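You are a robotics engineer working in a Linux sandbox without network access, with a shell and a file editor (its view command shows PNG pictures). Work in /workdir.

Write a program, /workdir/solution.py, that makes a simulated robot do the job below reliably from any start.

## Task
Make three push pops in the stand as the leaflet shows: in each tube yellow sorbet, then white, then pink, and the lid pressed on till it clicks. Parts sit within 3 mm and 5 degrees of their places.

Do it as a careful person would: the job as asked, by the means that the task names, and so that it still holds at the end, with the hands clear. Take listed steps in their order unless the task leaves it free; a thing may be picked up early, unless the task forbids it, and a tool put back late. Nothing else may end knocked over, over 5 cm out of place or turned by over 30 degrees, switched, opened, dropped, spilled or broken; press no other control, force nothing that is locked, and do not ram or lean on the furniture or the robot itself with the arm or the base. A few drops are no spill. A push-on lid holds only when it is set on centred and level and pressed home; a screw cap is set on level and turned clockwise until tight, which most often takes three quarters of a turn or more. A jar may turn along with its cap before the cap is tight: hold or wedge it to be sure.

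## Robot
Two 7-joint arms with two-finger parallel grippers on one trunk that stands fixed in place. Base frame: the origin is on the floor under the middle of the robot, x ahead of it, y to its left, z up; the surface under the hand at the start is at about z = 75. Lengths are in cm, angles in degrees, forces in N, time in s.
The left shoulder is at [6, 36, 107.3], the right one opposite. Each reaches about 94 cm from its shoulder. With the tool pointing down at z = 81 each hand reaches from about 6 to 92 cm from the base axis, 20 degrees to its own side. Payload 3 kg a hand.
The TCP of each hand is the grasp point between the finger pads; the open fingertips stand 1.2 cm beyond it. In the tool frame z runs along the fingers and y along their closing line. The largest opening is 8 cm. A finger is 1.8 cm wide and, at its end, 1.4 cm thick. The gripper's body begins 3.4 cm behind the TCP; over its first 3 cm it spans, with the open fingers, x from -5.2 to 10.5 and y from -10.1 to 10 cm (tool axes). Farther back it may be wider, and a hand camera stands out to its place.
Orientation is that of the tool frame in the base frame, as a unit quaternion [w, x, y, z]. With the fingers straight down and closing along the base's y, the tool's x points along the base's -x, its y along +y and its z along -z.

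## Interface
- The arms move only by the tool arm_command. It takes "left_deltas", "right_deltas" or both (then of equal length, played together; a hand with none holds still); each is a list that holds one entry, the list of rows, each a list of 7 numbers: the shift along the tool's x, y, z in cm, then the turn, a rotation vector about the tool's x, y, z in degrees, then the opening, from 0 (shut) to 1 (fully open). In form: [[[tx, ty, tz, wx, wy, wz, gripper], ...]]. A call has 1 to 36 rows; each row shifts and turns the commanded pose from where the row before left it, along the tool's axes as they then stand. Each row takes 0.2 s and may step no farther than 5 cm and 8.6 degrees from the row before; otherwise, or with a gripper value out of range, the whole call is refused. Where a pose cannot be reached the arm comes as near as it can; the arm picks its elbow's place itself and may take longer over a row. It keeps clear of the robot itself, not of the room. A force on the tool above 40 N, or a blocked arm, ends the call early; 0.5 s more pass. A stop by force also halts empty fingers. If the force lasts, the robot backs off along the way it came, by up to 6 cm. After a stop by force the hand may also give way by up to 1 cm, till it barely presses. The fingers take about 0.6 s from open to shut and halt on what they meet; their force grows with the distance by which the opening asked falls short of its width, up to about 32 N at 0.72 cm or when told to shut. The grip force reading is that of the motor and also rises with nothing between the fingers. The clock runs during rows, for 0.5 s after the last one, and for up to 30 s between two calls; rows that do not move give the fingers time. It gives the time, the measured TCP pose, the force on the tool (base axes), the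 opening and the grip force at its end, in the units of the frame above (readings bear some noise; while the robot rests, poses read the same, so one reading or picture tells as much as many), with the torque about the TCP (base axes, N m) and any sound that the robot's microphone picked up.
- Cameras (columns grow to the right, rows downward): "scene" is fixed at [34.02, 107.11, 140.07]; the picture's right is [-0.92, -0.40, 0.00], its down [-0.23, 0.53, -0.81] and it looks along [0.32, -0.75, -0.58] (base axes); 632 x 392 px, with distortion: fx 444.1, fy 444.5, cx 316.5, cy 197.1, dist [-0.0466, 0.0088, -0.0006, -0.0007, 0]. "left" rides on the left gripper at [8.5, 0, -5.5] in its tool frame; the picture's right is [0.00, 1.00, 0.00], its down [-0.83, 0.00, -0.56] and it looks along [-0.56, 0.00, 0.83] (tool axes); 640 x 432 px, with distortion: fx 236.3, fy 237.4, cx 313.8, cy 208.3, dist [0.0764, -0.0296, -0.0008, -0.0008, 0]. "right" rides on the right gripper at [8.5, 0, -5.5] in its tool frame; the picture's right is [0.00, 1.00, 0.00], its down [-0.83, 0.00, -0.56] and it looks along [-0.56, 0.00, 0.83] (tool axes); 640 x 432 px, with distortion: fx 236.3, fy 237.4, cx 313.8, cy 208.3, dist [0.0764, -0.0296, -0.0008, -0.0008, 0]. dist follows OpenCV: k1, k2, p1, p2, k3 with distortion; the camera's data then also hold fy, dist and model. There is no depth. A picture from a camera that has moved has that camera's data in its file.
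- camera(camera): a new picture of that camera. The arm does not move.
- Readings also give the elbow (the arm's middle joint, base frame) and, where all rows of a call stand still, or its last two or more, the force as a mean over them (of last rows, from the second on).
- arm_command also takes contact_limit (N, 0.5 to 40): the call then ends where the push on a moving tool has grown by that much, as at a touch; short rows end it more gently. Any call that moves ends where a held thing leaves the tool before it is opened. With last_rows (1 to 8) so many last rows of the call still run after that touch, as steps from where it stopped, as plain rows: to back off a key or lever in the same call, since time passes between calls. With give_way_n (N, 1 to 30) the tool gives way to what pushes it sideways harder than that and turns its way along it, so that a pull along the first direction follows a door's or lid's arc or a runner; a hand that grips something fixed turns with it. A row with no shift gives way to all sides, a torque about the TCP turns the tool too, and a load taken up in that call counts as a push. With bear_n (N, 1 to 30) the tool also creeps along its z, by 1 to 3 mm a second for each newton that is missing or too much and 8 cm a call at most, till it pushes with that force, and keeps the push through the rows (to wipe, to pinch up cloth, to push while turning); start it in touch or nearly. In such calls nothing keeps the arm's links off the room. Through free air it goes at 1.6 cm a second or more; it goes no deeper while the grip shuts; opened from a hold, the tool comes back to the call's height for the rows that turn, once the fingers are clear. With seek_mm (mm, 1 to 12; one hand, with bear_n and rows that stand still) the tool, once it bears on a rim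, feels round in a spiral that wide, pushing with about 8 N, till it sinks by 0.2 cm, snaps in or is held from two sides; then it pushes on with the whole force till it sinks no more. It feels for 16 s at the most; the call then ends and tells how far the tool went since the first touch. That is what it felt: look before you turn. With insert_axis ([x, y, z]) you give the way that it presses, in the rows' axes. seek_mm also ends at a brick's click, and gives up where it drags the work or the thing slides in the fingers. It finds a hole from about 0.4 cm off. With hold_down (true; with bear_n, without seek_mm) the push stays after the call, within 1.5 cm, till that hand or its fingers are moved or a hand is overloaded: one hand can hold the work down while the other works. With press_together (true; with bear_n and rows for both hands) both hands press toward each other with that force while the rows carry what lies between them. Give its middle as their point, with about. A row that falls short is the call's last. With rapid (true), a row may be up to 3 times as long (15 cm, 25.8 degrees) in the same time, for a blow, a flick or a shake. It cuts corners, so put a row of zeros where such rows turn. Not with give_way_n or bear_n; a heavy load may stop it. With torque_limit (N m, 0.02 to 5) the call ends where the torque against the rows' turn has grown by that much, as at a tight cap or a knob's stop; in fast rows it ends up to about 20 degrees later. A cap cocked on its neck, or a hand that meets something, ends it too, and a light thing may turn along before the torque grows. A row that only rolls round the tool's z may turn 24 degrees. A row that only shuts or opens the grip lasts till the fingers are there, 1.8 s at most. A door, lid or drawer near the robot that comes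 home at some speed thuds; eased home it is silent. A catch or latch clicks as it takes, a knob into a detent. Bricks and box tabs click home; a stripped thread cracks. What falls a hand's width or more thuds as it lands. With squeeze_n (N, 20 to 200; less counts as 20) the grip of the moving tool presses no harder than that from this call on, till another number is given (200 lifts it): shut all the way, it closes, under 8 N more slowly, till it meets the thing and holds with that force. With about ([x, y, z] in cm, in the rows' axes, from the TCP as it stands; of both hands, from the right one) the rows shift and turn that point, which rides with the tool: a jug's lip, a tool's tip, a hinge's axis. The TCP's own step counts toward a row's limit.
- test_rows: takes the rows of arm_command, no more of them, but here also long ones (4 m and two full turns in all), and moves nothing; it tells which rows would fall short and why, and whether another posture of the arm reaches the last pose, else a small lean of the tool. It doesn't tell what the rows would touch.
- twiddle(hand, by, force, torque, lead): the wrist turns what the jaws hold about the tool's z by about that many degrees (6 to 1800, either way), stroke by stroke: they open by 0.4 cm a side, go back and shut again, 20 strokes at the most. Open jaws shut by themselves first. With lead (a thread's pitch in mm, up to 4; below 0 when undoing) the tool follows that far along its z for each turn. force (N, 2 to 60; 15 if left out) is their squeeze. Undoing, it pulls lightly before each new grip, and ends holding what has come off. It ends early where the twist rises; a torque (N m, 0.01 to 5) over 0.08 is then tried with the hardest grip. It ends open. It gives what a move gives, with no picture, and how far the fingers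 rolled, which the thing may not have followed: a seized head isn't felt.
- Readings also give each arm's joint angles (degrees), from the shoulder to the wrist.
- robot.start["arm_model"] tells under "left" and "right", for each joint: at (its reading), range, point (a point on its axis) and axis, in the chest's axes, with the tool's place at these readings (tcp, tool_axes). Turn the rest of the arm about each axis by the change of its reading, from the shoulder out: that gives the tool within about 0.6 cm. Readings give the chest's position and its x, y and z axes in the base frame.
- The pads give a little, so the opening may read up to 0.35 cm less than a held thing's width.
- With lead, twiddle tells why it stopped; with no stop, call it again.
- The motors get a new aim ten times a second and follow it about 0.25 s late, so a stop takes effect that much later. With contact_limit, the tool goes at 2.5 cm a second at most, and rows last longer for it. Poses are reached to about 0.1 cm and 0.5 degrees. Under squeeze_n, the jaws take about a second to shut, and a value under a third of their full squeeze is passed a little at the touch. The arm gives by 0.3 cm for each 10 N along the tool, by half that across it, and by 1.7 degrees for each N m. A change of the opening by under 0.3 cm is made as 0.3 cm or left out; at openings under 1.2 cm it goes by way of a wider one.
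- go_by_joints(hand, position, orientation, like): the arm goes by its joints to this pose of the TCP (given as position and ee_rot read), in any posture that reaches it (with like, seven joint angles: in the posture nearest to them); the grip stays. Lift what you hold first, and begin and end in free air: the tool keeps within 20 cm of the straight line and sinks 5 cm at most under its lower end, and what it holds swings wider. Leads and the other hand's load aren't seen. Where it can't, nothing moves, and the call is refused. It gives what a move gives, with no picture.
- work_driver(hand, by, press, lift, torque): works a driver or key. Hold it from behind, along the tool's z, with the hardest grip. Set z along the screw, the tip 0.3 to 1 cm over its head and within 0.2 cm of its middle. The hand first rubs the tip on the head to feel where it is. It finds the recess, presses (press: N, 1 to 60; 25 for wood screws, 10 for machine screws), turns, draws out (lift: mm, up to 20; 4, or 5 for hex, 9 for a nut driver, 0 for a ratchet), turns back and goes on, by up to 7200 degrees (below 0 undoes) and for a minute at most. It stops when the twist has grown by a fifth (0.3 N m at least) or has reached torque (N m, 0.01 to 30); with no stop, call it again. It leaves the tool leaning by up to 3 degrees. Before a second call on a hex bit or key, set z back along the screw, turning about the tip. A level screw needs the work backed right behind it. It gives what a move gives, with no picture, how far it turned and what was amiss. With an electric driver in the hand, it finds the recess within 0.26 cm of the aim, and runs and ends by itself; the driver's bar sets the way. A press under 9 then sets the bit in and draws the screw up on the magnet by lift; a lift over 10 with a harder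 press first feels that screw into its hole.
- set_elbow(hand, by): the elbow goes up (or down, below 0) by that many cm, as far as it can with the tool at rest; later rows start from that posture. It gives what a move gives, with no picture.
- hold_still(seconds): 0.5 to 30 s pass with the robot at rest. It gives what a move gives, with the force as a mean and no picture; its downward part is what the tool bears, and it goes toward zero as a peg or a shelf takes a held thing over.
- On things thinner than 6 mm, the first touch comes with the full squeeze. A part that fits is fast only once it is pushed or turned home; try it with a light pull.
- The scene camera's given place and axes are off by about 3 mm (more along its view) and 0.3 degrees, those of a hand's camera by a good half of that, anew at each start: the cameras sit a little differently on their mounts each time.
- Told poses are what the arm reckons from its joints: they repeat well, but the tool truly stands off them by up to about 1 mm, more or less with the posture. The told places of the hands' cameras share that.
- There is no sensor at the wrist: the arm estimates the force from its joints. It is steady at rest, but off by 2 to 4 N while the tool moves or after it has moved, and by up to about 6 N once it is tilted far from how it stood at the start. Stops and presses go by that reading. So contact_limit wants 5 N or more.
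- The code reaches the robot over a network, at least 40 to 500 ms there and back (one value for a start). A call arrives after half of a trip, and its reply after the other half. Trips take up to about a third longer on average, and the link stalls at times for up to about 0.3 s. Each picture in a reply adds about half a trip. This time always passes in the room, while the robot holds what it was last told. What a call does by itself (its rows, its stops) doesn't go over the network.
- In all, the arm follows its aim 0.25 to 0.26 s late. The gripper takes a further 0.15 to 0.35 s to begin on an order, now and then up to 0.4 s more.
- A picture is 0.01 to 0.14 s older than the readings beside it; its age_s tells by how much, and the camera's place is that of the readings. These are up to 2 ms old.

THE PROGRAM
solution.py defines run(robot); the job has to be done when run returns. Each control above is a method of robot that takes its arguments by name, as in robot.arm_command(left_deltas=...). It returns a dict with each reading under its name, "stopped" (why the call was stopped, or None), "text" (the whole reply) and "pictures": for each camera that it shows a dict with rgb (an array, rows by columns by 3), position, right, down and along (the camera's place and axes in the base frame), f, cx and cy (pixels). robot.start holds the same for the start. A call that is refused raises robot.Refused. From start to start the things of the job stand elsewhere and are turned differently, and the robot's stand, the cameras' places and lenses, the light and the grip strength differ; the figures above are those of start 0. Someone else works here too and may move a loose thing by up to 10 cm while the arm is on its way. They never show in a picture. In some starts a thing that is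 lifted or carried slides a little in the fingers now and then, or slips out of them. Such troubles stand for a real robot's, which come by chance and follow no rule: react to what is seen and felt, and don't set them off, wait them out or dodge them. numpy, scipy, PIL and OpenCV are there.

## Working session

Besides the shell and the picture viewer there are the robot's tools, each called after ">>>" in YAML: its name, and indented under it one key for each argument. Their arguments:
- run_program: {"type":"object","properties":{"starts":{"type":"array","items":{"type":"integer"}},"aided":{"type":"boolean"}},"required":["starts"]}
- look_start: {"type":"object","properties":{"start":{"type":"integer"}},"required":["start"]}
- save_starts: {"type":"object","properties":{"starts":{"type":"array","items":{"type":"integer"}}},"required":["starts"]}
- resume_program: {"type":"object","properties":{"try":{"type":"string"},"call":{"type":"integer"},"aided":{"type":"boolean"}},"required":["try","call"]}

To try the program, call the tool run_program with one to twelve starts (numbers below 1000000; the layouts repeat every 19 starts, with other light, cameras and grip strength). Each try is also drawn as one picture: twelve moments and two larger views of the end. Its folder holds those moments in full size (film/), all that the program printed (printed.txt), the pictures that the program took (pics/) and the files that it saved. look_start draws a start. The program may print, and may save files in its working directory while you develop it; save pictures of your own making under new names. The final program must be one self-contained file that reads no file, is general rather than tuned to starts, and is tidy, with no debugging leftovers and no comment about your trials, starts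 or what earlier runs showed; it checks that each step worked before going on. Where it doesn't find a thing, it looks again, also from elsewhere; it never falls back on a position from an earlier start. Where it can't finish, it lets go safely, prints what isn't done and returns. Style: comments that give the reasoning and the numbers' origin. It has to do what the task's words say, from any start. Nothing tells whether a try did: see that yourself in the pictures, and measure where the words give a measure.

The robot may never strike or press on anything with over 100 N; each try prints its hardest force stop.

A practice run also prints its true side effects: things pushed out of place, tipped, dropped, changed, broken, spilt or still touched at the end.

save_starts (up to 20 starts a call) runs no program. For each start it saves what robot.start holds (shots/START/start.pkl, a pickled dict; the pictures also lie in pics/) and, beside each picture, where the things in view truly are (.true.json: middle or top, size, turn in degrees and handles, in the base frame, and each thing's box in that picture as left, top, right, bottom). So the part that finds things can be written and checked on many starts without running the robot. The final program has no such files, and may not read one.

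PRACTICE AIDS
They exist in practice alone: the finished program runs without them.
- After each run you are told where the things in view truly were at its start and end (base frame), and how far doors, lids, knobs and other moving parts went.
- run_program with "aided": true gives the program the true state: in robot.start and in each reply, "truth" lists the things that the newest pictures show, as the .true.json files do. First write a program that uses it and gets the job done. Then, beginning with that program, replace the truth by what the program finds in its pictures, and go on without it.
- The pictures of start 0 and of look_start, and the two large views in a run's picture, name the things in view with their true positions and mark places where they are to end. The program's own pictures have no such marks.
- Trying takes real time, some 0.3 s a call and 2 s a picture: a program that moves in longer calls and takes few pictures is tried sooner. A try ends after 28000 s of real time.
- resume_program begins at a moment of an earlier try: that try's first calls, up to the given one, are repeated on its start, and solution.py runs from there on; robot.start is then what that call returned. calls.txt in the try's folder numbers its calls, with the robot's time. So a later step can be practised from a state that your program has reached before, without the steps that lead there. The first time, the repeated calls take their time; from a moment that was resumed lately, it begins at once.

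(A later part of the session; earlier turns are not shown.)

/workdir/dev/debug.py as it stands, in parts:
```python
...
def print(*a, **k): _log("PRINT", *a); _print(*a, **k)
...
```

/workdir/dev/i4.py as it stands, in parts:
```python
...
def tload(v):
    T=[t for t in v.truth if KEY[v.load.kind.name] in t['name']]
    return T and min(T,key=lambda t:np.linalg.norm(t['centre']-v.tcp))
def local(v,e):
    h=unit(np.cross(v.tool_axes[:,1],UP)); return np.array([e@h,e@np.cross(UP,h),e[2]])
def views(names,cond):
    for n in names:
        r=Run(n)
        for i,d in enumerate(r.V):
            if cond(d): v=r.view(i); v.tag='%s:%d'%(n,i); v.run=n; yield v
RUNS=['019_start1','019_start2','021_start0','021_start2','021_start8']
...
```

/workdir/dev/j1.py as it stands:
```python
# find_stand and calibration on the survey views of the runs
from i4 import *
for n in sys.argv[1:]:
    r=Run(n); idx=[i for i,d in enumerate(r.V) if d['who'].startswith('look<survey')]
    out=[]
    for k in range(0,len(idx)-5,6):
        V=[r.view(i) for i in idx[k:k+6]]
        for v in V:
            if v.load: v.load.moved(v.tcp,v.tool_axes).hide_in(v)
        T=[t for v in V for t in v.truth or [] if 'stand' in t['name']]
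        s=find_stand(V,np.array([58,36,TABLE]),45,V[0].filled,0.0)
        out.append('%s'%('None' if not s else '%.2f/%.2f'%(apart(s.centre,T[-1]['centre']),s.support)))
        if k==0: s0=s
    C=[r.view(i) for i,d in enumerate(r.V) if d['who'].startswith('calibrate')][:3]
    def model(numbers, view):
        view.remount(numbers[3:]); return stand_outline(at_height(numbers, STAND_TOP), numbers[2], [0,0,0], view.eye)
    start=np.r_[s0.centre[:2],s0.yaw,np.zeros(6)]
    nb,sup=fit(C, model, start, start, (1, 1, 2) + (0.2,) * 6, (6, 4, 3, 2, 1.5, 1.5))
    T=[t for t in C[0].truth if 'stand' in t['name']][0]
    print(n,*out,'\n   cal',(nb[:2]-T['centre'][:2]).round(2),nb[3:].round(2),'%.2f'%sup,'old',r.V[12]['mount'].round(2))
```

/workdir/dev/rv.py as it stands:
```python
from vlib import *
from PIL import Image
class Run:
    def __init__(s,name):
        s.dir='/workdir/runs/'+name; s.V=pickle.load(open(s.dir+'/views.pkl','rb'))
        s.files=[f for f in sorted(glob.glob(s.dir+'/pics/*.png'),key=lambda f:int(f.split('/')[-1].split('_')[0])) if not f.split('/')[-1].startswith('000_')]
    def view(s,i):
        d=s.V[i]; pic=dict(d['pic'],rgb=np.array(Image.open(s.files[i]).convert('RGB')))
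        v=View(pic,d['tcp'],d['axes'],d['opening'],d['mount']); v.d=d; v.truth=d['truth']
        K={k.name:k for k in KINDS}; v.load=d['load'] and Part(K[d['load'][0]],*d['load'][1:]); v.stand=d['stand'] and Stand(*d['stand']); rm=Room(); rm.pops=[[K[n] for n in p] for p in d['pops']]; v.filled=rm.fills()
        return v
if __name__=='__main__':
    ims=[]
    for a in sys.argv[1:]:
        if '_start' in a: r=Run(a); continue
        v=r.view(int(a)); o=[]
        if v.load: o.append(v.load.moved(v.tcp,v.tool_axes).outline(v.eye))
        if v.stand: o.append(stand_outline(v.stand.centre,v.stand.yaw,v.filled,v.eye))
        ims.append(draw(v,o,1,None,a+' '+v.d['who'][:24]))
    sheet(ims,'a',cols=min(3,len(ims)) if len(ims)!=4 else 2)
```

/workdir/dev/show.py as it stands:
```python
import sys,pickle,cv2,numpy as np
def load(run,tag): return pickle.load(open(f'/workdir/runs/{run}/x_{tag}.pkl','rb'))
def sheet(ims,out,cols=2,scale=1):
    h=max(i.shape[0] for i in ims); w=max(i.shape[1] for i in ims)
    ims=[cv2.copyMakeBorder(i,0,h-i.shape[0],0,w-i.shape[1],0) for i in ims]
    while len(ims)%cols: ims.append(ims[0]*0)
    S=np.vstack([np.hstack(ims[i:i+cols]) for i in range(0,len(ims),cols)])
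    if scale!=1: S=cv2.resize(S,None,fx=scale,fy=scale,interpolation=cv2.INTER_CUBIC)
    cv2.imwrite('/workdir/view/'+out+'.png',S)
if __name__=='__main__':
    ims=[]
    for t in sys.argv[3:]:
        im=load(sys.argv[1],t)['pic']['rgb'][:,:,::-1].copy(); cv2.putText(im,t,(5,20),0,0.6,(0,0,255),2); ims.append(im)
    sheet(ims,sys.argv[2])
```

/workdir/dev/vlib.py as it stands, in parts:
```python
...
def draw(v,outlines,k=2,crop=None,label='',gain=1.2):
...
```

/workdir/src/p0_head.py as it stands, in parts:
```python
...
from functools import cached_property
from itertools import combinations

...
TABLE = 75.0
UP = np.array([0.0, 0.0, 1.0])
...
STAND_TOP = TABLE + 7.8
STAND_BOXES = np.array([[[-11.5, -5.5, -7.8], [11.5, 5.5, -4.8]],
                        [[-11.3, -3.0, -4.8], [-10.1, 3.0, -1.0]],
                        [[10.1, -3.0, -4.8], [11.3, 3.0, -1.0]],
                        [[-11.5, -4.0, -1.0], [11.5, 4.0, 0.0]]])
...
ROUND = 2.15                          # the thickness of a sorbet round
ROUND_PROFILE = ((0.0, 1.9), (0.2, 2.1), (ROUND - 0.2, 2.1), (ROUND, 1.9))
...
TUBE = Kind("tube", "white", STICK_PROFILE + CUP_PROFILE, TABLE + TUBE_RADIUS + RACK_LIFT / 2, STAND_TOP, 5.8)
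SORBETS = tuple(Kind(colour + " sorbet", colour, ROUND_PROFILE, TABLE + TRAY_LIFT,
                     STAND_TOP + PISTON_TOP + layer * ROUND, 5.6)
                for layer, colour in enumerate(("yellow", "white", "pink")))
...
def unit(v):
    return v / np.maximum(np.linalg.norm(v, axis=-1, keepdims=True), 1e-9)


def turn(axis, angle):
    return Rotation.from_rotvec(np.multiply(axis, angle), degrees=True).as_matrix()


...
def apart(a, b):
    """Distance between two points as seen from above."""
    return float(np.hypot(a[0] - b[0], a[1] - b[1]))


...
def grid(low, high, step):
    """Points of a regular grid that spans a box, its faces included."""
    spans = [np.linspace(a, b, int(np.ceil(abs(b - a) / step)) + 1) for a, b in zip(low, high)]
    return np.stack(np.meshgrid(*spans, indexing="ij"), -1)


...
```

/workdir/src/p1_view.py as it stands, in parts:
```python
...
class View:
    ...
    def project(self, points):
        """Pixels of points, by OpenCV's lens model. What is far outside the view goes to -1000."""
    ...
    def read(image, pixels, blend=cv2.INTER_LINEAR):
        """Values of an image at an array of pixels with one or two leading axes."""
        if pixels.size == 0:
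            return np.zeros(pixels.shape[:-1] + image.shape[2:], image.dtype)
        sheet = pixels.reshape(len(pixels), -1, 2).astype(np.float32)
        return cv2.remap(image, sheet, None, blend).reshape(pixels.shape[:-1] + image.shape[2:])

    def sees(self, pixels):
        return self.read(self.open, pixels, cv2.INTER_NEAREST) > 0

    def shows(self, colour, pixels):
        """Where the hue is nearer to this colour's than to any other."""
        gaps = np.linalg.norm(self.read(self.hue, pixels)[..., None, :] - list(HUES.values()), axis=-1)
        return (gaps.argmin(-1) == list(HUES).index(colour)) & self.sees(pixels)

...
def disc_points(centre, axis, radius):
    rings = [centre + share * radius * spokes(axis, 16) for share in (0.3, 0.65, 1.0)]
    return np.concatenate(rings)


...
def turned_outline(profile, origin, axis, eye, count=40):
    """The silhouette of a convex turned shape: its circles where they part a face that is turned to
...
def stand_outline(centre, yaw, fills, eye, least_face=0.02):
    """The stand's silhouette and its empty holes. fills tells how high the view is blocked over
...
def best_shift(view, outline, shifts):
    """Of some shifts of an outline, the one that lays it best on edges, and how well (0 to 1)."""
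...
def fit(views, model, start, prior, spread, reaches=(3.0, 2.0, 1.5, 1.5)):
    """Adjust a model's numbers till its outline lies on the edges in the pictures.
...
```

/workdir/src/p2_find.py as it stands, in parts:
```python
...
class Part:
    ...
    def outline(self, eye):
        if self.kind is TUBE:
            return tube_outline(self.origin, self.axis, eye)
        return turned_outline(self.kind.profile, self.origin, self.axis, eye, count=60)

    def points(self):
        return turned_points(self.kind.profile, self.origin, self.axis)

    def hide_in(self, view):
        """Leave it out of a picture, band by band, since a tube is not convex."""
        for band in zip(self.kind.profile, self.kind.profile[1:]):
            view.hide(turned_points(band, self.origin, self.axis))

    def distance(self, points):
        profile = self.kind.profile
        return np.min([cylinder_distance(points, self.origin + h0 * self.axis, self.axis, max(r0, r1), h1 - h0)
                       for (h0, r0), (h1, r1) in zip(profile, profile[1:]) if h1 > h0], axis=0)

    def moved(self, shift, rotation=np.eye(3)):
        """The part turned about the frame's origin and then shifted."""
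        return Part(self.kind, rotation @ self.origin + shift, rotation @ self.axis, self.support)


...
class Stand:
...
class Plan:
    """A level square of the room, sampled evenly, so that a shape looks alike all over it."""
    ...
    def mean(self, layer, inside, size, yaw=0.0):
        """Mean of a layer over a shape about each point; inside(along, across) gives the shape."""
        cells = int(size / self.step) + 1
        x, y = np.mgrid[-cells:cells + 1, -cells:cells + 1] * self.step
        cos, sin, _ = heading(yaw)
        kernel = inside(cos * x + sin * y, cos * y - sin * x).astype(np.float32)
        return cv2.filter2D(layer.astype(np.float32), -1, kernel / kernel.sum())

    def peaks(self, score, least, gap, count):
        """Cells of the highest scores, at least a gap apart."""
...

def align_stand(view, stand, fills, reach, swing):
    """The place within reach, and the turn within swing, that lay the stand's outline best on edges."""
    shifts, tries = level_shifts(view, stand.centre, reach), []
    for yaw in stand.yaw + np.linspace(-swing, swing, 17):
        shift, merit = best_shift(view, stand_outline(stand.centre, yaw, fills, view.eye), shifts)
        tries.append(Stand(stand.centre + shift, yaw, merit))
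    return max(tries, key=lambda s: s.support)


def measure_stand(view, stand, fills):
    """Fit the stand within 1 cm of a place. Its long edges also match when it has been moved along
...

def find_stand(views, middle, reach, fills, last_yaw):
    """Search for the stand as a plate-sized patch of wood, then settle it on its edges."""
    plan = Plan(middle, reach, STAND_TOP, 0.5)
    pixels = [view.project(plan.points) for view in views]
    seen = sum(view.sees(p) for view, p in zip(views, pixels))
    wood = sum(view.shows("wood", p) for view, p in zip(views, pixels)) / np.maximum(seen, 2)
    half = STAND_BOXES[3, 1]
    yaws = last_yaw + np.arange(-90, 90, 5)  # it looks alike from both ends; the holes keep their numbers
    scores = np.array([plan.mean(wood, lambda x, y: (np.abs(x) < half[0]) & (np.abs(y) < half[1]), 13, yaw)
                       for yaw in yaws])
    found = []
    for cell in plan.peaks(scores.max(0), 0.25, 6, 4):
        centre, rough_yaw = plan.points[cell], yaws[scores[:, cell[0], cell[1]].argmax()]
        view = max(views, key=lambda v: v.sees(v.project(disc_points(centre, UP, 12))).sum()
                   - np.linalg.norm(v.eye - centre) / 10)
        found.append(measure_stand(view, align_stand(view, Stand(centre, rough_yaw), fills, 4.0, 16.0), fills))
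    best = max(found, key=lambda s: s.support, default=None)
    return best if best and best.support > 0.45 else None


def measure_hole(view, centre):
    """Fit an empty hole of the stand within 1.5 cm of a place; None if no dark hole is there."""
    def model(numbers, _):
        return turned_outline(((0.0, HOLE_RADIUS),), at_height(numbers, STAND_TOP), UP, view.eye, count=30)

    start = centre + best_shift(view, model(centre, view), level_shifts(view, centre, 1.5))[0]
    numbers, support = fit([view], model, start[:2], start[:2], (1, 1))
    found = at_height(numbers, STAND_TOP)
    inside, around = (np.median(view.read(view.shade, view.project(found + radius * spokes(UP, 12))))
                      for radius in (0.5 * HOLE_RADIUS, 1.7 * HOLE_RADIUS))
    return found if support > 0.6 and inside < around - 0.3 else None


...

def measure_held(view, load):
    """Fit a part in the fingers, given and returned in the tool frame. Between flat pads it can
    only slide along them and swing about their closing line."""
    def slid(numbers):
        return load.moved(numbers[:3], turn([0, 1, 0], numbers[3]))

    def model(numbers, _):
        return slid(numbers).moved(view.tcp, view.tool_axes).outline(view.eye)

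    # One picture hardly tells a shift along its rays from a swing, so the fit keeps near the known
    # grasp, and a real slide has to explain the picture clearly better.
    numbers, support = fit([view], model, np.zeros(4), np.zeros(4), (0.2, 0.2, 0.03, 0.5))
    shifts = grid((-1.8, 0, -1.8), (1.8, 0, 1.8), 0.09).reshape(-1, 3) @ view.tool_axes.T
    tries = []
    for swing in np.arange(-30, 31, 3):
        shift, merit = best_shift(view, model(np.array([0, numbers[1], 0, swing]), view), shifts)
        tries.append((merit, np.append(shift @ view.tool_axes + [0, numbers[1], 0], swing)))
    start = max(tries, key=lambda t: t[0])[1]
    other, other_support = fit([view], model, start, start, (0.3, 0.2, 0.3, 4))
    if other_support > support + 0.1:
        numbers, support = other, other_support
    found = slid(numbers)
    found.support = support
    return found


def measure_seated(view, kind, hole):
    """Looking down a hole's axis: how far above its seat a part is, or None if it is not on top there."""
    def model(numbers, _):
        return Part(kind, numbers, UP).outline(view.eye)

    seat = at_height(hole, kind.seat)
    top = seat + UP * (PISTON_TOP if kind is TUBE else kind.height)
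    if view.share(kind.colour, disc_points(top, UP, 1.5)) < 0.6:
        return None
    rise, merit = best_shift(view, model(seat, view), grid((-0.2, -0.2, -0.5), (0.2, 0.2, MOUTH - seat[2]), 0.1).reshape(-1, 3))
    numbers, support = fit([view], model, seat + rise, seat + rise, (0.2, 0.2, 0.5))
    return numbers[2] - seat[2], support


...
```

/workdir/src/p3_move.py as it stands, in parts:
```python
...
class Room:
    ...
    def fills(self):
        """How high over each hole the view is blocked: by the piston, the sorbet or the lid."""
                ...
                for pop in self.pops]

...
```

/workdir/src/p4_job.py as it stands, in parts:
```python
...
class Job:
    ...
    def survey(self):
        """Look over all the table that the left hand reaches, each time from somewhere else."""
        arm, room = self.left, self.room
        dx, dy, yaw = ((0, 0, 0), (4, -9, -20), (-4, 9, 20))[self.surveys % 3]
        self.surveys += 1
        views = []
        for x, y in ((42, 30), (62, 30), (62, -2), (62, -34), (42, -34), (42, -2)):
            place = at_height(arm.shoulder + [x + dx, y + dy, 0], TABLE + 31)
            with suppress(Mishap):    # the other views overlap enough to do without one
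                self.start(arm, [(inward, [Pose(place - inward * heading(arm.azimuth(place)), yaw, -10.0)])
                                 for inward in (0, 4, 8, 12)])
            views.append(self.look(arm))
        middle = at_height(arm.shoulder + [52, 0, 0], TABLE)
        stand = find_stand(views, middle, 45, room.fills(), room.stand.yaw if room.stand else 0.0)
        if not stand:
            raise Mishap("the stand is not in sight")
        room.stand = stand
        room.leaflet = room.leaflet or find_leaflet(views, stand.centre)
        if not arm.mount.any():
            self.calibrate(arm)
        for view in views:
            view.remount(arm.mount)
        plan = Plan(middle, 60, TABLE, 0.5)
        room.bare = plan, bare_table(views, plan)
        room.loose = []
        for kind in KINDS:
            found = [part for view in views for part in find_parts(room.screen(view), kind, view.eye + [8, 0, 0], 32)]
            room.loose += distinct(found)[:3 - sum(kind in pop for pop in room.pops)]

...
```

```bash
cd /workdir/dev && cat > j2.py <<'E'
# shape of held rounds at their true place
from i4 import *
R=collections.defaultdict(list)
for v in views(RUNS,lambda d:'sight_load' in d['who'] and d['load'] and 'sorbet' in d['load'][0]):
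    t=tload(v)
    if not t or t['tilt']>3: continue
    c=(np.array(t['centre'])-v.tcp)@v.tool_axes; ax=UP@v.tool_axes; eye=(v.eye-v.tcp)@v.tool_axes
    ex=np.cross([0,1,0],ax); B=np.array([ex,[0,1,0],ax])
    def model(n,_):
        P,T,vis=turned_outline(ROUND_PROFILE,c-ax*ROUND/2,ax,eye,60)
        P=c+(((P-c)@B.T)*n[:3])@B+[0,n[3],0]+n[4]*ax
        return v.tcp+P@v.tool_axes.T,T@v.tool_axes.T,vis
    n,s=fit([v],model,[1,1,1,0,0],[1,1,1,0,0],[.1,.1,.1,.3,.3])
    R[v.run,v.load.kind.name[:4],round(v.d['opening']/.04)*.04].append([*n,s,t['size'][0],t['size'][1],t['size'][2]] if 'size' in t else [*n,s])
for k,e in sorted(R.items()): print(*k[:2],'%.2f'%k[2],len(e),np.mean(e,0).round(2))
E
python3 j2.py
```

```text
021_start0 pink 3.92 5 [ 0.96  0.97  1.   -0.04  0.05  0.91  4.2   4.2   2.2 ]
021_start0 pink 3.96 2 [ 0.98  0.95  1.   -0.02  0.07  0.92  4.2   4.2   2.2 ]
021_start0 pink 4.12 4 [0.99 0.98 1.   0.01 0.06 0.91 4.2  4.2  2.2 ]
021_start0 whit 4.12 13 [ 0.99  0.99  1.   -0.03  0.06  0.78  4.2   4.2   2.2 ]
021_start0 whit 4.16 7 [ 0.99  0.99  0.99 -0.    0.08  0.76  4.2   4.2   2.2 ]
021_start0 yell 4.00 6 [ 0.99  0.96  1.   -0.01  0.06  0.94  4.2   4.2   2.2 ]
021_start0 yell 4.12 8 [ 0.98  0.98  1.   -0.01  0.05  0.95  4.2   4.2   2.2 ]
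021_start2 pink 3.92 2 [ 1.01  0.97  1.02  0.12 -0.09  0.93  4.2   4.2   2.2 ]
021_start2 pink 3.96 2 [ 0.99  0.96  1.03  0.06 -0.01  0.95  4.2   4.2   2.2 ]
021_start2 whit 4.08 3 [ 1.    1.01  1.01  0.01 -0.02  0.88  4.2   4.2   2.2 ]
021_start2 whit 4.12 8 [1.01 1.01 1.01 0.01 0.   0.85 4.2  4.2  2.2 ]
021_start2 yell 3.96 2 [1.01 0.96 1.01 0.06 0.02 0.9  4.2  4.2  2.2 ]
021_start2 yell 4.08 4 [ 1.01  0.99  1.02  0.01 -0.05  0.92  4.2   4.2   2.2 ]
021_start2 yell 4.12 4 [ 1.    1.    1.02  0.03 -0.    0.91  4.2   4.2   2.2 ]
021_start8 pink 4.00 2 [ 0.99  0.96  1.02  0.   -0.01  0.94  4.2   4.2   2.2 ]
021_start8 pink 4.12 4 [ 1.    0.99  1.01 -0.    0.02  0.9   4.2   4.2   2.2 ]
021_start8 whit 4.04 8 [ 1.01  1.    0.99 -0.01  0.    0.84  4.2   4.2   2.2 ]
021_start8 whit 4.16 4 [1.   1.   1.   0.   0.02 0.93 4.2  4.2  2.2 ]
021_start8 yell 4.04 5 [ 1.    0.98  1.   -0.01  0.    0.9   4.2   4.2   2.2 ]
021_start8 yell 4.12 4 [ 1.    0.99  1.01  0.   -0.03  0.92  4.2   4.2   2.2 ]
```

```bash
cd /workdir/dev && sed -i "s/d\['who'\].startswith('look<survey')/'survey' in d['who'] and 'calib' not in d['who']/" j1.py && python3 j1.py 019_start1 019_start2 020_start1 020_start14 021_start0 021_start2 021_start8 2>&1 | tail -20
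```

```text
019_start1 0.15/0.93 0.05/0.81 0.14/0.82 0.04/0.84 0.05/0.80 0.14/0.81 
   cal [-0.02 -0.05] [ 0.09  0.05  0.14 -0.02  0.01  0.03] 0.95 old [ 0.08  0.08  0.14 -0.09  0.    0.03]
019_start2 0.27/0.78 0.20/0.86 0.27/0.85 0.19/0.76 0.17/0.87 0.12/0.83 
   cal [-0.09  0.03] [-0.03  0.01 -0.34  0.14 -0.05 -0.04] 0.90 old [-0.01  0.03 -0.34  0.07 -0.02 -0.02]
Traceback (most recent call last):
  File "/workdir/dev/j1.py", line 4, in <module>
    r=Run(n); idx=[i for i,d in enumerate(r.V) if 'survey' in d['who'] and 'calib' not in d['who']]
  File "/workdir/dev/rv.py", line 5, in __init__
    s.dir='/workdir/runs/'+name; s.V=pickle.load(open(s.dir+'/views.pkl','rb'))
                                                 ~~~~^^^^^^^^^^^^^^^^^^^^^^^^^
FileNotFoundError: [Errno 2] No such file or directory: '/workdir/runs/020_start1/views.pkl'
```

```bash
cd /workdir/dev && python3 j1.py 021_start0 021_start2 021_start8 2>&1 | tail -20; ls ../runs/*/views.pkl; python3 - <<'E'
from i4 import *
r=Run('021_start2'); v=r.view(15); print([t for t in v.truth if t['name']=='push pop tube' or 'stick' in t['name'] or 'pist' in t['name']][:2]); print({t['name'] for t in v.truth})
E
```

```text
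021_start0 0.30/0.82 0.14/0.80 0.16/0.74 0.15/0.81 0.13/0.80 0.12/0.72 0.12/0.89 0.12/0.69 0.14/0.75 0.16/0.90 0.12/0.65 0.15/0.73 0.19/0.76 0.10/0.65 0.13/0.74 0.16/0.78 0.12/0.64 0.09/0.76 0.18/0.93 0.14/0.67 0.11/0.73 0.18/0.92 0.14/0.74 
   cal [-0.   -0.08] [ 0.03 -0.03 -0.19  0.12 -0.12 -0.07] 0.92 old [ 0.04 -0.   -0.19  0.04 -0.09 -0.05]
021_start2 0.17/0.82 0.18/0.93 0.33/0.85 0.22/0.74 20.67/0.48 
   cal [-0.1   0.04] [-0.03 -0.   -0.35  0.21 -0.08 -0.06] 0.90 old [-0.02  0.03 -0.35  0.12 -0.06 -0.04]
021_start8 0.27/0.90 0.10/0.80 0.03/0.84 0.05/0.83 0.08/0.83 0.05/0.80 0.04/0.83 0.07/0.82 0.04/0.78 0.02/0.83 
   cal [-0.07 -0.01] [-0.05  0.14 -0.14  0.1  -0.19 -0.13] 0.92 old [-0.02  0.14 -0.14  0.1  -0.13 -0.09]
../runs/014_start0/views.pkl
../runs/014_start1/views.pkl
../runs/016_start0/views.pkl
../runs/016_start1/views.pkl
../runs/018_start0/views.pkl
../runs/018_start1/views.pkl
../runs/018_start2/views.pkl
../runs/018_start6/views.pkl
../runs/019_start1/views.pkl
../runs/019_start2/views.pkl
../runs/021_start0/views.pkl
../runs/021_start2/views.pkl
../runs/021_start8/views.pkl
[{'name': 'push pop tube', 'centre': [67.7, 63.2, 78.0], 'size': [4.8, 4.8, 14.2], 'yaw': -108.0, 'tilt': 90, 'foot_top_z': [75.1, 80.8]}, {'name': 'push pop tube', 'centre': [47.9, 34.8, 90.7], 'size': [4.8, 4.8, 14.2], 'yaw': -169.0, 'tilt': 5, 'foot_top_z': [83.4, 98.0]}]
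{'raspberry sorbet round', 'coconut sorbet round', 'push pop tube', 'push pop lid', 'push pop stand', 'passion fruit sorbet round'}
```

```bash
cd /workdir/dev && cat > j3.py <<'E'
from i4 import *
import vlib
r=Run('021_start2'); idx=[i for i,d in enumerate(r.V) if 'survey' in d['who'] and 'calib' not in d['who']][-6:]
V=[r.view(i) for i in idx]; print(V[0].filled,[t['centre'] for v in V for t in v.truth if 'stand' in t['name']][:1])
a0=vlib.align_stand
def al(view,stand,fills,reach,swing):
    s=a0(view,stand,fills,reach,swing); print(V.index(view),reach,stand.centre[:2],round(stand.yaw),'->',s.centre[:2],round(s.yaw),round(s.support,2)); return s
vlib.align_stand=al
print(find_stand(V,np.array([58,36,TABLE]),45,V[0].filled,0.0))
sheet([draw(v,[stand_outline(v.stand.centre,v.stand.yaw,v.filled,v.eye)],1) for v in V],'a',cols=3)
E
python3 j3.py
```

```text
[6.950000000000003, 6.950000000000003, 6.950000000000003] [[55.5, 35.6, 78.9]]
5 4.0 [62.5 47.5] 65 -> [66.  47.5] 73 0.6
5 1.0 [66.  47.5] 73 -> [66.  47.5] 73 0.64
5 4.0 [54.5 39. ] 20 -> [54.289 36.895] 16 0.61
5 1.0 [54.289 36.895] 16 -> [53.689 37.495] 14 0.55
0 4.0 [65. 53.] 75 -> [68.059 52.529] 73 0.59
0 1.0 [68.059 52.529] 73 -> [67.948 52.196] 72 0.59
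5 4.0 [60. 42.] 60 -> [60.8   45.314] 60 0.57
5 1.0 [60.8   45.314] 60 -> [60.911 46.314] 62 0.54
Stand(centre=array([67.982, 52.074, 82.8  ]), yaw=np.float64(71.81154261538161), support=np.float64(0.48138285799481295))
```

View /workdir/view/a.png

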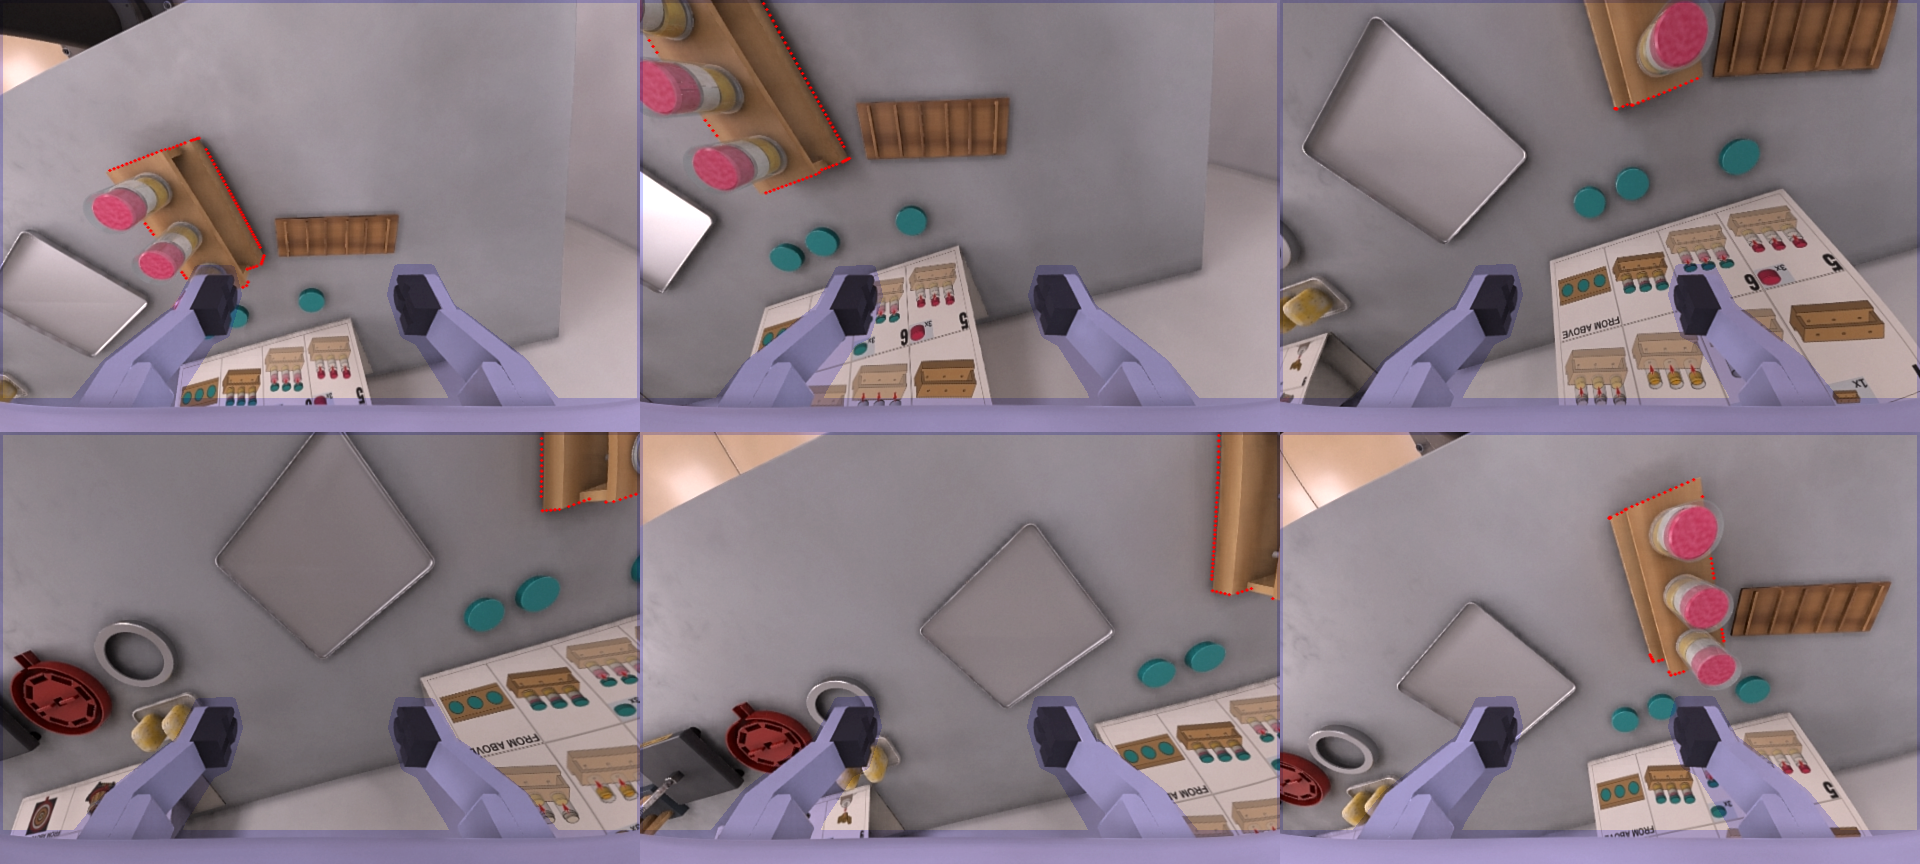

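```bash
cd /workdir && python3 - <<'E'
p='src/p2_find.py'; s=open(p).read()
a=s.index('def find_stand'); b=s.index('def measure_hole')
s=s[:a]+'''def find_stand(views, middle, fills, last):
    """Search for the stand as two coloured patches, its base and its plate, that lie one over the
    other in all views. Then settle it on its edges. last is where it was seen before, or None."""
    # It looks alike from both ends, so its turn is counted from the last one: the holes keep their numbers.
    yaws, scores = (last.yaw if last else 0.0) + np.arange(-90, 90, 5), 0
    for length, width, level in STAND_BOXES[[0, 3], 1]:
        plan = Plan(middle, 45, STAND_TOP + level, 0.5)
        pixels = [view.project(plan.points) for view in views]
        seen = sum(view.sees(p) for view, p in zip(views, pixels))
        grey = sum(view.shows("white", p) for view, p in zip(views, pixels))
        coloured = (seen - grey) / np.maximum(seen, 2)
        scores += np.array([plan.mean(coloured, lambda x, y: (np.abs(x) < length) & (np.abs(y) < width), 13, yaw)
                            for yaw in yaws]) / 2
    guesses = [Stand(plan.points[cell], yaws[scores[:, cell[0], cell[1]].argmax()])
               for cell in plan.peaks(scores.max(0), 0.25, 5, 4)]
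    found = []
    for guess in guesses + [last] * bool(last):
        view = max(views, key=lambda v: v.sees(v.project(disc_points(guess.centre, UP, 12))).sum()
                   - np.linalg.norm(v.eye - guess.centre) / 10)
        found.append(measure_stand(view, align_stand(view, guess, fills, 4.0, 16.0, least_face=0.0), fills))
    best = max(found, key=lambda s: s.support, default=None)
    return best if best and best.support > 0.55 else None


'''+s[b:]
s=s.replace('''def align_stand(view, stand, fills, reach, swing):''','''def align_stand(view, stand, fills, reach, swing, **edges):''').replace("stand_outline(stand.centre, yaw, fills, view.eye), shifts)","stand_outline(stand.centre, yaw, fills, view.eye, **edges), shifts)")
open(p,'w').write(s)
p='src/p4_job.py'; s=open(p).read()
s=s.replace("find_stand(views, middle, 45, room.fills(), room.stand.yaw if room.stand else 0.0)","find_stand(views, middle, room.fills(), room.stand)")
open(p,'w').write(s)
E
cd dev && cat > j4.py <<'E'
from i4 import *
import vlib
a0=vlib.align_stand; G=[]
def al(view,stand,fills,reach,swing,**k):
    if reach>2: G.append(stand)
    return a0(view,stand,fills,reach,swing,**k)
vlib.align_stand=al
for n in sys.argv[1:]:
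    r=Run(n); idx=[i for i,d in enumerate(r.V) if 'survey' in d['who'] and 'calib' not in d['who']]
    out=[]
    for k in range(0,len(idx)-5,6):
        V=[r.view(i) for i in idx[k:k+6]]
        for v in V:
            if v.load: v.load.moved(v.tcp,v.tool_axes).hide_in(v)
        T=[t for v in V for t in v.truth or [] if 'stand' in t['name']][-1]; G.clear()
        s=find_stand(V,np.array([58,36,TABLE]),V[0].filled,None)
        out.append('%.1f,%.0f:%s'%(apart(G[0].centre,T['centre']),(G[0].yaw-T['yaw']+90)%180-90,'None' if not s else '%.1f/%.2f'%(apart(s.centre,T['centre']),s.support)))
    print(n,*out)
E
time python3 j4.py 018_start0 018_start1 018_start2 018_start6 021_start0 021_start2 021_start8
```

```text
018_start0 0.1,2:0.3/0.82 0.4,-1:0.1/0.81 0.3,-1:0.1/0.85 0.4,-1:0.1/0.83 0.4,-1:0.1/0.81 0.3,-1:0.1/0.86
018_start1 0.5,-3:0.2/0.92 0.3,-3:0.1/0.91 0.2,-3:0.1/0.92 0.5,-3:0.0/0.93 0.3,-3:0.1/0.92 0.2,-3:0.2/0.91
018_start2 0.6,0:0.2/0.79 0.5,0:0.1/0.94 0.5,0:0.1/0.89 0.5,0:0.1/0.84 0.5,0:0.1/0.93 0.5,0:0.2/0.89
018_start6 0.6,2:0.2/0.90 0.1,-3:0.1/0.94 0.1,2:0.1/0.86 0.1,-3:0.1/0.91 0.1,-3:0.1/0.93 0.1,2:0.1/0.87
021_start0 0.1,2:0.3/0.83 0.3,-3:0.1/0.73 0.2,-3:0.2/0.74 0.3,-3:0.1/0.81 0.3,-3:0.1/0.74 0.6,2:0.2/0.73 0.3,2:0.1/0.89 0.3,2:0.1/0.69 0.6,2:0.1/0.75 0.3,2:0.2/0.90 0.3,-3:0.1/0.65 0.3,-3:0.1/0.73 0.3,-3:0.2/0.76 0.3,-3:0.1/0.65 0.3,-3:0.1/0.74 0.3,-3:0.2/0.78 0.3,-3:0.1/0.64 0.6,2:0.1/0.76 0.3,2:0.2/0.93 0.3,2:0.1/0.67 0.6,2:0.1/0.73 0.3,2:0.2/0.92 0.6,2:0.1/0.74
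021_start2 0.6,0:0.2/0.82 0.5,0:0.2/0.95 0.5,0:0.3/0.85 0.5,0:0.2/0.74 1.0,0:0.2/0.86
021_start8 0.4,-3:0.3/0.90 0.1,-3:0.1/0.80 0.6,2:0.1/0.76 0.9,-3:0.1/0.70 0.1,2:0.1/0.83 0.4,-3:0.0/0.80 0.4,2:0.0/0.83 0.1,2:0.1/0.82 0.4,-3:0.0/0.78 0.4,2:0.0/0.83
real	1m33.266s
user	1m38.471s
sys	0m2.854s
```

```bash
cd /workdir && python3 - <<'E'
p='src/p2_find.py'; s=open(p).read()
s=s.replace('''def find_stand(views, middle, fills, last):
    """Search for the stand as two coloured patches, its base and its plate, that lie one over the
    other in all views. Then settle it on its edges. last is where it was seen before, or None."""
    # It looks alike from both ends, so its turn is counted from the last one: the holes keep their numbers.
    yaws, scores = (last.yaw if last else 0.0) + np.arange(-90, 90, 5), 0
''','''def find_stand(views, middle, fills, last_yaw):
    """Search for the stand as two coloured patches, its base and its plate, that lie one over the
    other in all views. Then settle it on its edges."""
    yaws = last_yaw + np.arange(-90, 90, 5)  # it looks alike from both ends; so the holes keep their numbers
    scores = 0
''')
s=s.replace('''    guesses = [Stand(plan.points[cell], yaws[scores[:, cell[0], cell[1]].argmax()])
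               for cell in plan.peaks(scores.max(0), 0.25, 5, 4)]
    found = []
    for guess in guesses + [last] * bool(last):
''','''    found = []
    for cell in plan.peaks(scores.max(0), 0.25, 5, 3):
        guess = Stand(plan.points[cell], yaws[scores[:, cell[0], cell[1]].argmax()])
''').replace("align_stand(view, guess, fills, 4.0, 16.0, least_face=0.0)","align_stand(view, guess, fills, 2.5, 8.0, least_face=0.0)")
a=s.index('def measure_held'); b=s.index('def measure_seated')
s=s[:a]+'''def measure_held(view, grasp, width):
    """Fit a part between jaws of that width; grasp is the part as it was taken, in the tool frame.
    Flat pads let it slide along them and swing about their closing line, but hardly twist."""
    eye = (view.eye - view.tcp) @ view.tool_axes
    jaws = np.array([0.0, 1.0, 0.0])

    def slid(numbers):
        return grasp.moved(numbers[:3], turn(jaws, numbers[3]) @ turn(np.cross(jaws, grasp.axis), numbers[4]))

    def model(numbers, _):
        points, tangents, visible = slid(numbers).outline(eye)
        return view.tcp + points * [1, numbers[5], 1] @ view.tool_axes.T, tangents @ view.tool_axes.T, visible

    def settle(shifts, swings, twists, spread):
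        tries = []
        for swing, twist in product(swings, twists):
            numbers = np.array([0, 0, 0, swing, twist, squash])
            shift, merit = best_shift(view, model(numbers, view), shifts @ view.tool_axes.T)
            tries.append((merit, np.r_[shift @ view.tool_axes, numbers[3:]]))
        start = max(tries, key=lambda t: t[0])[1]
        numbers, support = fit([view], model, start, start, spread)
        return replace(slid(numbers), support=support)

    # A round is squashed to the jaws' width plus what the pads give; unheeded, that reads as distance.
    squash = min((width + 0.08) / (2 * grasp.kind.radius), 1.0) if grasp.kind in SORBETS else 1.0
    twists = np.arange(-4, 4.1, 1.0) if grasp.kind is TUBE else [0.0]
    # One picture hardly tells a shift along its rays from a swing, so the fit keeps near the grasp,
    # and a real slide has to explain the picture clearly better.
    kept = settle(grid((0, -0.2, 0), (0, 0.2, 0), 0.05).reshape(-1, 3), [0.0], twists, (0.2, 0.1, 0.03, 0.5, 0.5, 0.01))
    if kept.support > 0.8:
        return kept
    grasp = replace(kept, axis=unit(grasp.axis + kept.axis * jaws), origin=grasp.origin * (1 - jaws) + kept.origin * jaws)
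    slipped = settle(grid((-1.8, 0, -1.8), (1.8, 0, 1.8), 0.09).reshape(-1, 3), np.arange(-60, 61, 3), [0.0],
                     (0.3, 0.1, 0.3, 4.0, 0.5, 0.01))
    return slipped if slipped.support > kept.support + 0.1 else kept


'''+s[b:]
open(p,'w').write(s)
p='src/p4_job.py'; s=open(p).read()
s=s.replace("find_stand(views, middle, room.fills(), room.stand)","find_stand(views, middle, room.fills(), room.stand.yaw if room.stand else 0.0)")
open(p,'w').write(s)
p='src/p0_head.py'; s=open(p).read()
s=s.replace("import combinations","import combinations, product")
open(p,'w').write(s)
E
cd dev && cat > j5.py <<'E'
# measure_held from the original grasp
from i4 import *
R=collections.defaultdict(list); t0=time.time(); N=0
for n in sys.argv[1:] or RUNS:
    r=Run(n); g=None
    for i,d in enumerate(r.V):
        if not(d['who'].startswith('sight_load') and d['load']): continue
        v=r.view(i)
        if v.load.origin[1]==0: g=v.load
        t=tload(v)
        if not t or g is None: continue
        p=measure_held(v,g,d['opening']); w=p.moved(v.tcp,v.tool_axes); N+=1
        e=local(v,w.origin+w.axis*(p.kind.profile[0][0]+p.kind.height)/2-t['centre']); dt=np.degrees(np.arccos(min(1,abs(w.axis[2]))))-min(t['tilt'],180-t['tilt'])
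        R[n,p.kind.name[:4]].append([*e,dt,p.support])
        if np.abs(e).max()>.25 or abs(dt)>3 or p.support<.5: print(n,i,p.kind.name,d['who'][11:25],e.round(2),'dt %.0f/%d s %.2f'%(dt,t['tilt'],p.support),'slid',(p.origin-g.origin).round(2))
for k,e in sorted(R.items()):
    e=np.array(e); print(*k,len(e),'mean',e.mean(0).round(2),'sd',e.std(0).round(2))
print((time.time()-t0)/N)
E
python3 j5.py
```

```text
021_start0 13 tube regrasp_tube<f [ 0.07 -0.11  0.03] dt -0/90 s 0.36 slid [ 0.02 -0.08 -0.03]
021_start0 21 tube regrasp_tube<f [ 0.1  -0.02  0.03] dt 1/89 s 0.42 slid [ 0.03 -0.1  -0.03]
021_start0 105 yellow sorbet sight_stand<co [-0.28 -0.15  0.3 ] dt 5/2 s 0.62 slid [ 0.04 -0.14  0.02]
021_start0 112 yellow sorbet recover<add [-0.49  0.12  0.61] dt 7/9 s 0.64 slid [ 0.28  0.15 -0.12]
021_start0 113 yellow sorbet sight_stand<co [-0.32 -0.16  0.38] dt 6/1 s 0.65 slid [ 0.06 -0.13  0.02]
021_start0 114 yellow sorbet sight_stand<co [-0.62  0.18  0.6 ] dt 8/1 s 0.65 slid [ 0.39  0.25 -0.2 ]
021_start0 115 yellow sorbet put_round<put [-0.    0.12  0.54] dt 18/1 s 0.54 slid [-0.09  0.15 -0.18]
021_start0 176 white sorbet sight_stand<co [1.21 0.07 0.84] dt 18/0 s 0.57 slid [-1.09  0.07 -0.62]
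021_start0 184 white sorbet sight_stand<co [-0.55  0.15  0.45] dt 3/2 s 0.59 slid [ 0.31  0.12 -0.12]
021_start0 202 white sorbet sight_stand<co [-0.24  0.14  0.25] dt 4/0 s 0.62 slid [ 0.05  0.07 -0.03]
021_start0 210 white sorbet sight_stand<co [1.4  0.05 0.72] dt 16/1 s 0.56 slid [-1.27  0.06 -0.46]
021_start0 211 white sorbet sight_stand<co [-0.38  0.16  0.35] dt 5/0 s 0.54 slid [ 0.26  0.15 -0.11]
021_start0 233 pink sorbet put_round<put [ 0.3   0.13 -0.07] dt -4/29 s 0.80 slid [-0.    0.12  0.16]
021_start0 267 pink sorbet recover<add [-6.57 14.91 17.91] dt 40/0 s 0.40 slid [ 1.02  0.15 -1.83]
021_start0 274 pink sorbet recover<add [-7.7   3.14 17.84] dt 35/0 s 0.58 slid [ 1.44  0.22 -1.62]
021_start0 281 pink sorbet recover<add [-0.61 -6.71 16.06] dt 20/0 s 0.24 slid [ 0.01 -0.22  0.  ]
021_start2 13 tube regrasp_tube<f [-0.04  0.17 -0.05] dt 1/89 s 0.46 slid [-0.02 -0.03 -0.01]
021_start2 22 tube recover<add [-0.28  0.11  0.13] dt -2/53 s 0.62 slid [ 0.33 -0.08 -0.23]
021_start2 29 tube regrasp_tube<f [0.05 0.13 0.26] dt 1/89 s 0.74 slid [0.06 0.07 0.01]
021_start2 30 tube regrasp_tube<f [ 0.15  0.11 -0.01] dt 1/89 s 0.49 slid [ 0.1   0.16 -0.02]
021_start2 46 tube regrasp_tube<f [ 0.02  0.09 -0.03] dt 1/89 s 0.48 slid [-0.01 -0.03 -0.05]
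021_start2 87 white sorbet recover<add [1.56 0.15 0.07] dt 18/11 s 0.64 slid [-1.29  0.05  0.13]
021_start2 88 white sorbet sight_stand<co [0.99 0.21 0.73] dt -3/15 s 0.55 slid [-0.87  0.24  0.02]
021_start2 131 lid take<fetch [-0.27  0.11  0.15] dt 1/0 s 0.94 slid [ 0.09 -0.01  0.05]
021_start2 145 lid sight_stand<co [-0.26  0.07  0.09] dt 1/0 s 0.94 slid [-0.05 -0.01  0.01]
021_start8 44 tube regrasp_tube<f [ 0.04 -0.05  0.08] dt -0/90 s 0.50 slid [0.1  0.03 0.01]
021_start0 pink 24 mean [-0.56  0.47  2.17  3.76  0.84] sd [ 2.    3.36  5.72 11.11  0.18]
021_start0 tube 24 mean [ 0.03 -0.    0.08  0.09  0.64] sd [0.05 0.04 0.06 0.49 0.11]
021_start0 whit 25 mean [ 0.11 -0.    0.12  2.06  0.75] sd [0.39 0.07 0.23 4.51 0.1 ]
021_start0 yell 21 mean [-0.04  0.    0.13  2.14  0.86] sd [0.2  0.08 0.21 4.41 0.14]
021_start2 lid 9 mean [-0.19  0.07  0.08  0.22  0.95] sd [0.05 0.03 0.04 0.5  0.01]
021_start2 pink 12 mean [-0.07  0.02  0.03 -0.12  0.92] sd [0.04 0.07 0.03 0.24 0.04]
021_start2 tube 18 mean [-0.07  0.05  0.05  0.1   0.65] sd [0.1  0.09 0.11 0.72 0.1 ]
021_start2 whit 13 mean [0.12 0.04 0.12 1.39 0.82] sd [0.5  0.08 0.18 4.89 0.13]
021_start2 yell 12 mean [-0.06  0.02  0.04  0.16  0.9 ] sd [0.04 0.06 0.03 0.4  0.05]
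021_start8 lid 6 mean [-0.07 -0.02  0.06  0.09  0.9 ] sd [0.03 0.03 0.03 0.33 0.04]
021_start8 pink 12 mean [-0.01 -0.01  0.01  0.2   0.92] sd [0.03 0.02 0.03 0.18 0.05]
021_start8 tube 18 mean [-0.02 -0.01  0.02 -0.02  0.62] sd [0.05 0.03 0.07 0.48 0.05]
021_start8 whit 12 mean [-0.05 -0.01  0.05  0.24  0.86] sd [0.04 0.03 0.03 0.06 0.08]
021_start8 yell 12 mean [-0.02  0.    0.01 -0.03  0.91] sd [0.03 0.04 0.03 0.32 0.03]
0.3216788889071263
```

```bash
cd /workdir/dev && cat > j6.py <<'E'
from i4 import *
import vlib
f0=vlib.fit
def f(*a):
    r=f0(*a); print('   start',np.round(a[2],2),'->',r[0].round(2),round(r[1],2)); return r
vlib.fit=f; ims=[]
for a in sys.argv[1:]:
    if '_start' in a: r=Run(a); continue
    i=int(a); j=i
    while not(r.V[j]['load'] and r.V[j]['load'][1][1]==0): j-=1
    g=r.view(j).load; v=r.view(i); t=tload(v)
    c=(np.array(t['centre'])-v.tcp)@v.tool_axes
    print(i,'true shift',(c-g.origin-g.axis*g.kind.height/2).round(2),'tilt',t['tilt'],'w',v.d['opening'])
    p=measure_held(v,g,v.d['opening'])
    ims.append(draw(v,[p.moved(v.tcp,v.tool_axes).outline(v.eye)],2,(400,400),a))
sheet(ims,'a',cols=4)
E
python3 j6.py 021_start0 105 176 184 021_start2 87
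```

```text
105 true shift [-0.35  0.01  0.32] tilt 2 w 4.11
   start [ 0.  -0.2 -0.   0.   0.   1. ] -> [ 0.07 -0.18  0.01  0.14  0.01  1.  ] 0.37
   start [-0.09 -0.   -0.09  9.    0.    1.  ] -> [-0.14  0.05  0.02  5.06 -0.03  1.  ] 0.62
176 true shift [-0.21 -0.    0.27] tilt 0 w 4.17
   start [-0.    0.05  0.    0.    0.    1.  ] -> [ 0.05  0.09  0.01  0.22 -0.03  1.  ] 0.42
   start [-1.71  0.   -0.54 18.    0.    1.  ] -> [-1.76 -0.02 -0.53 17.5   0.01  1.  ] 0.57
184 true shift [-0.35 -0.02  0.33] tilt 2 w 4.14
   start [ 0.    0.15 -0.    0.    0.    1.  ] -> [ 0.1   0.14  0.01  0.15 -0.01  1.  ] 0.36
   start [ 0.09  0.   -0.18  9.    0.    1.  ] -> [ 0.08 -0.01 -0.11  6.01 -0.03  1.  ] 0.59
87 true shift [-0.12 -0.11  0.53] tilt 11 w 4.1
   start [0.   0.05 0.   0.   0.   1.  ] -> [ 0.03  0.03 -0.   -0.01  0.    1.  ] 0.24
   start [-1.8  -0.    0.09 21.    0.    1.  ] -> [-2.    0.02  0.28 19.14  0.01  0.99] 0.64
```

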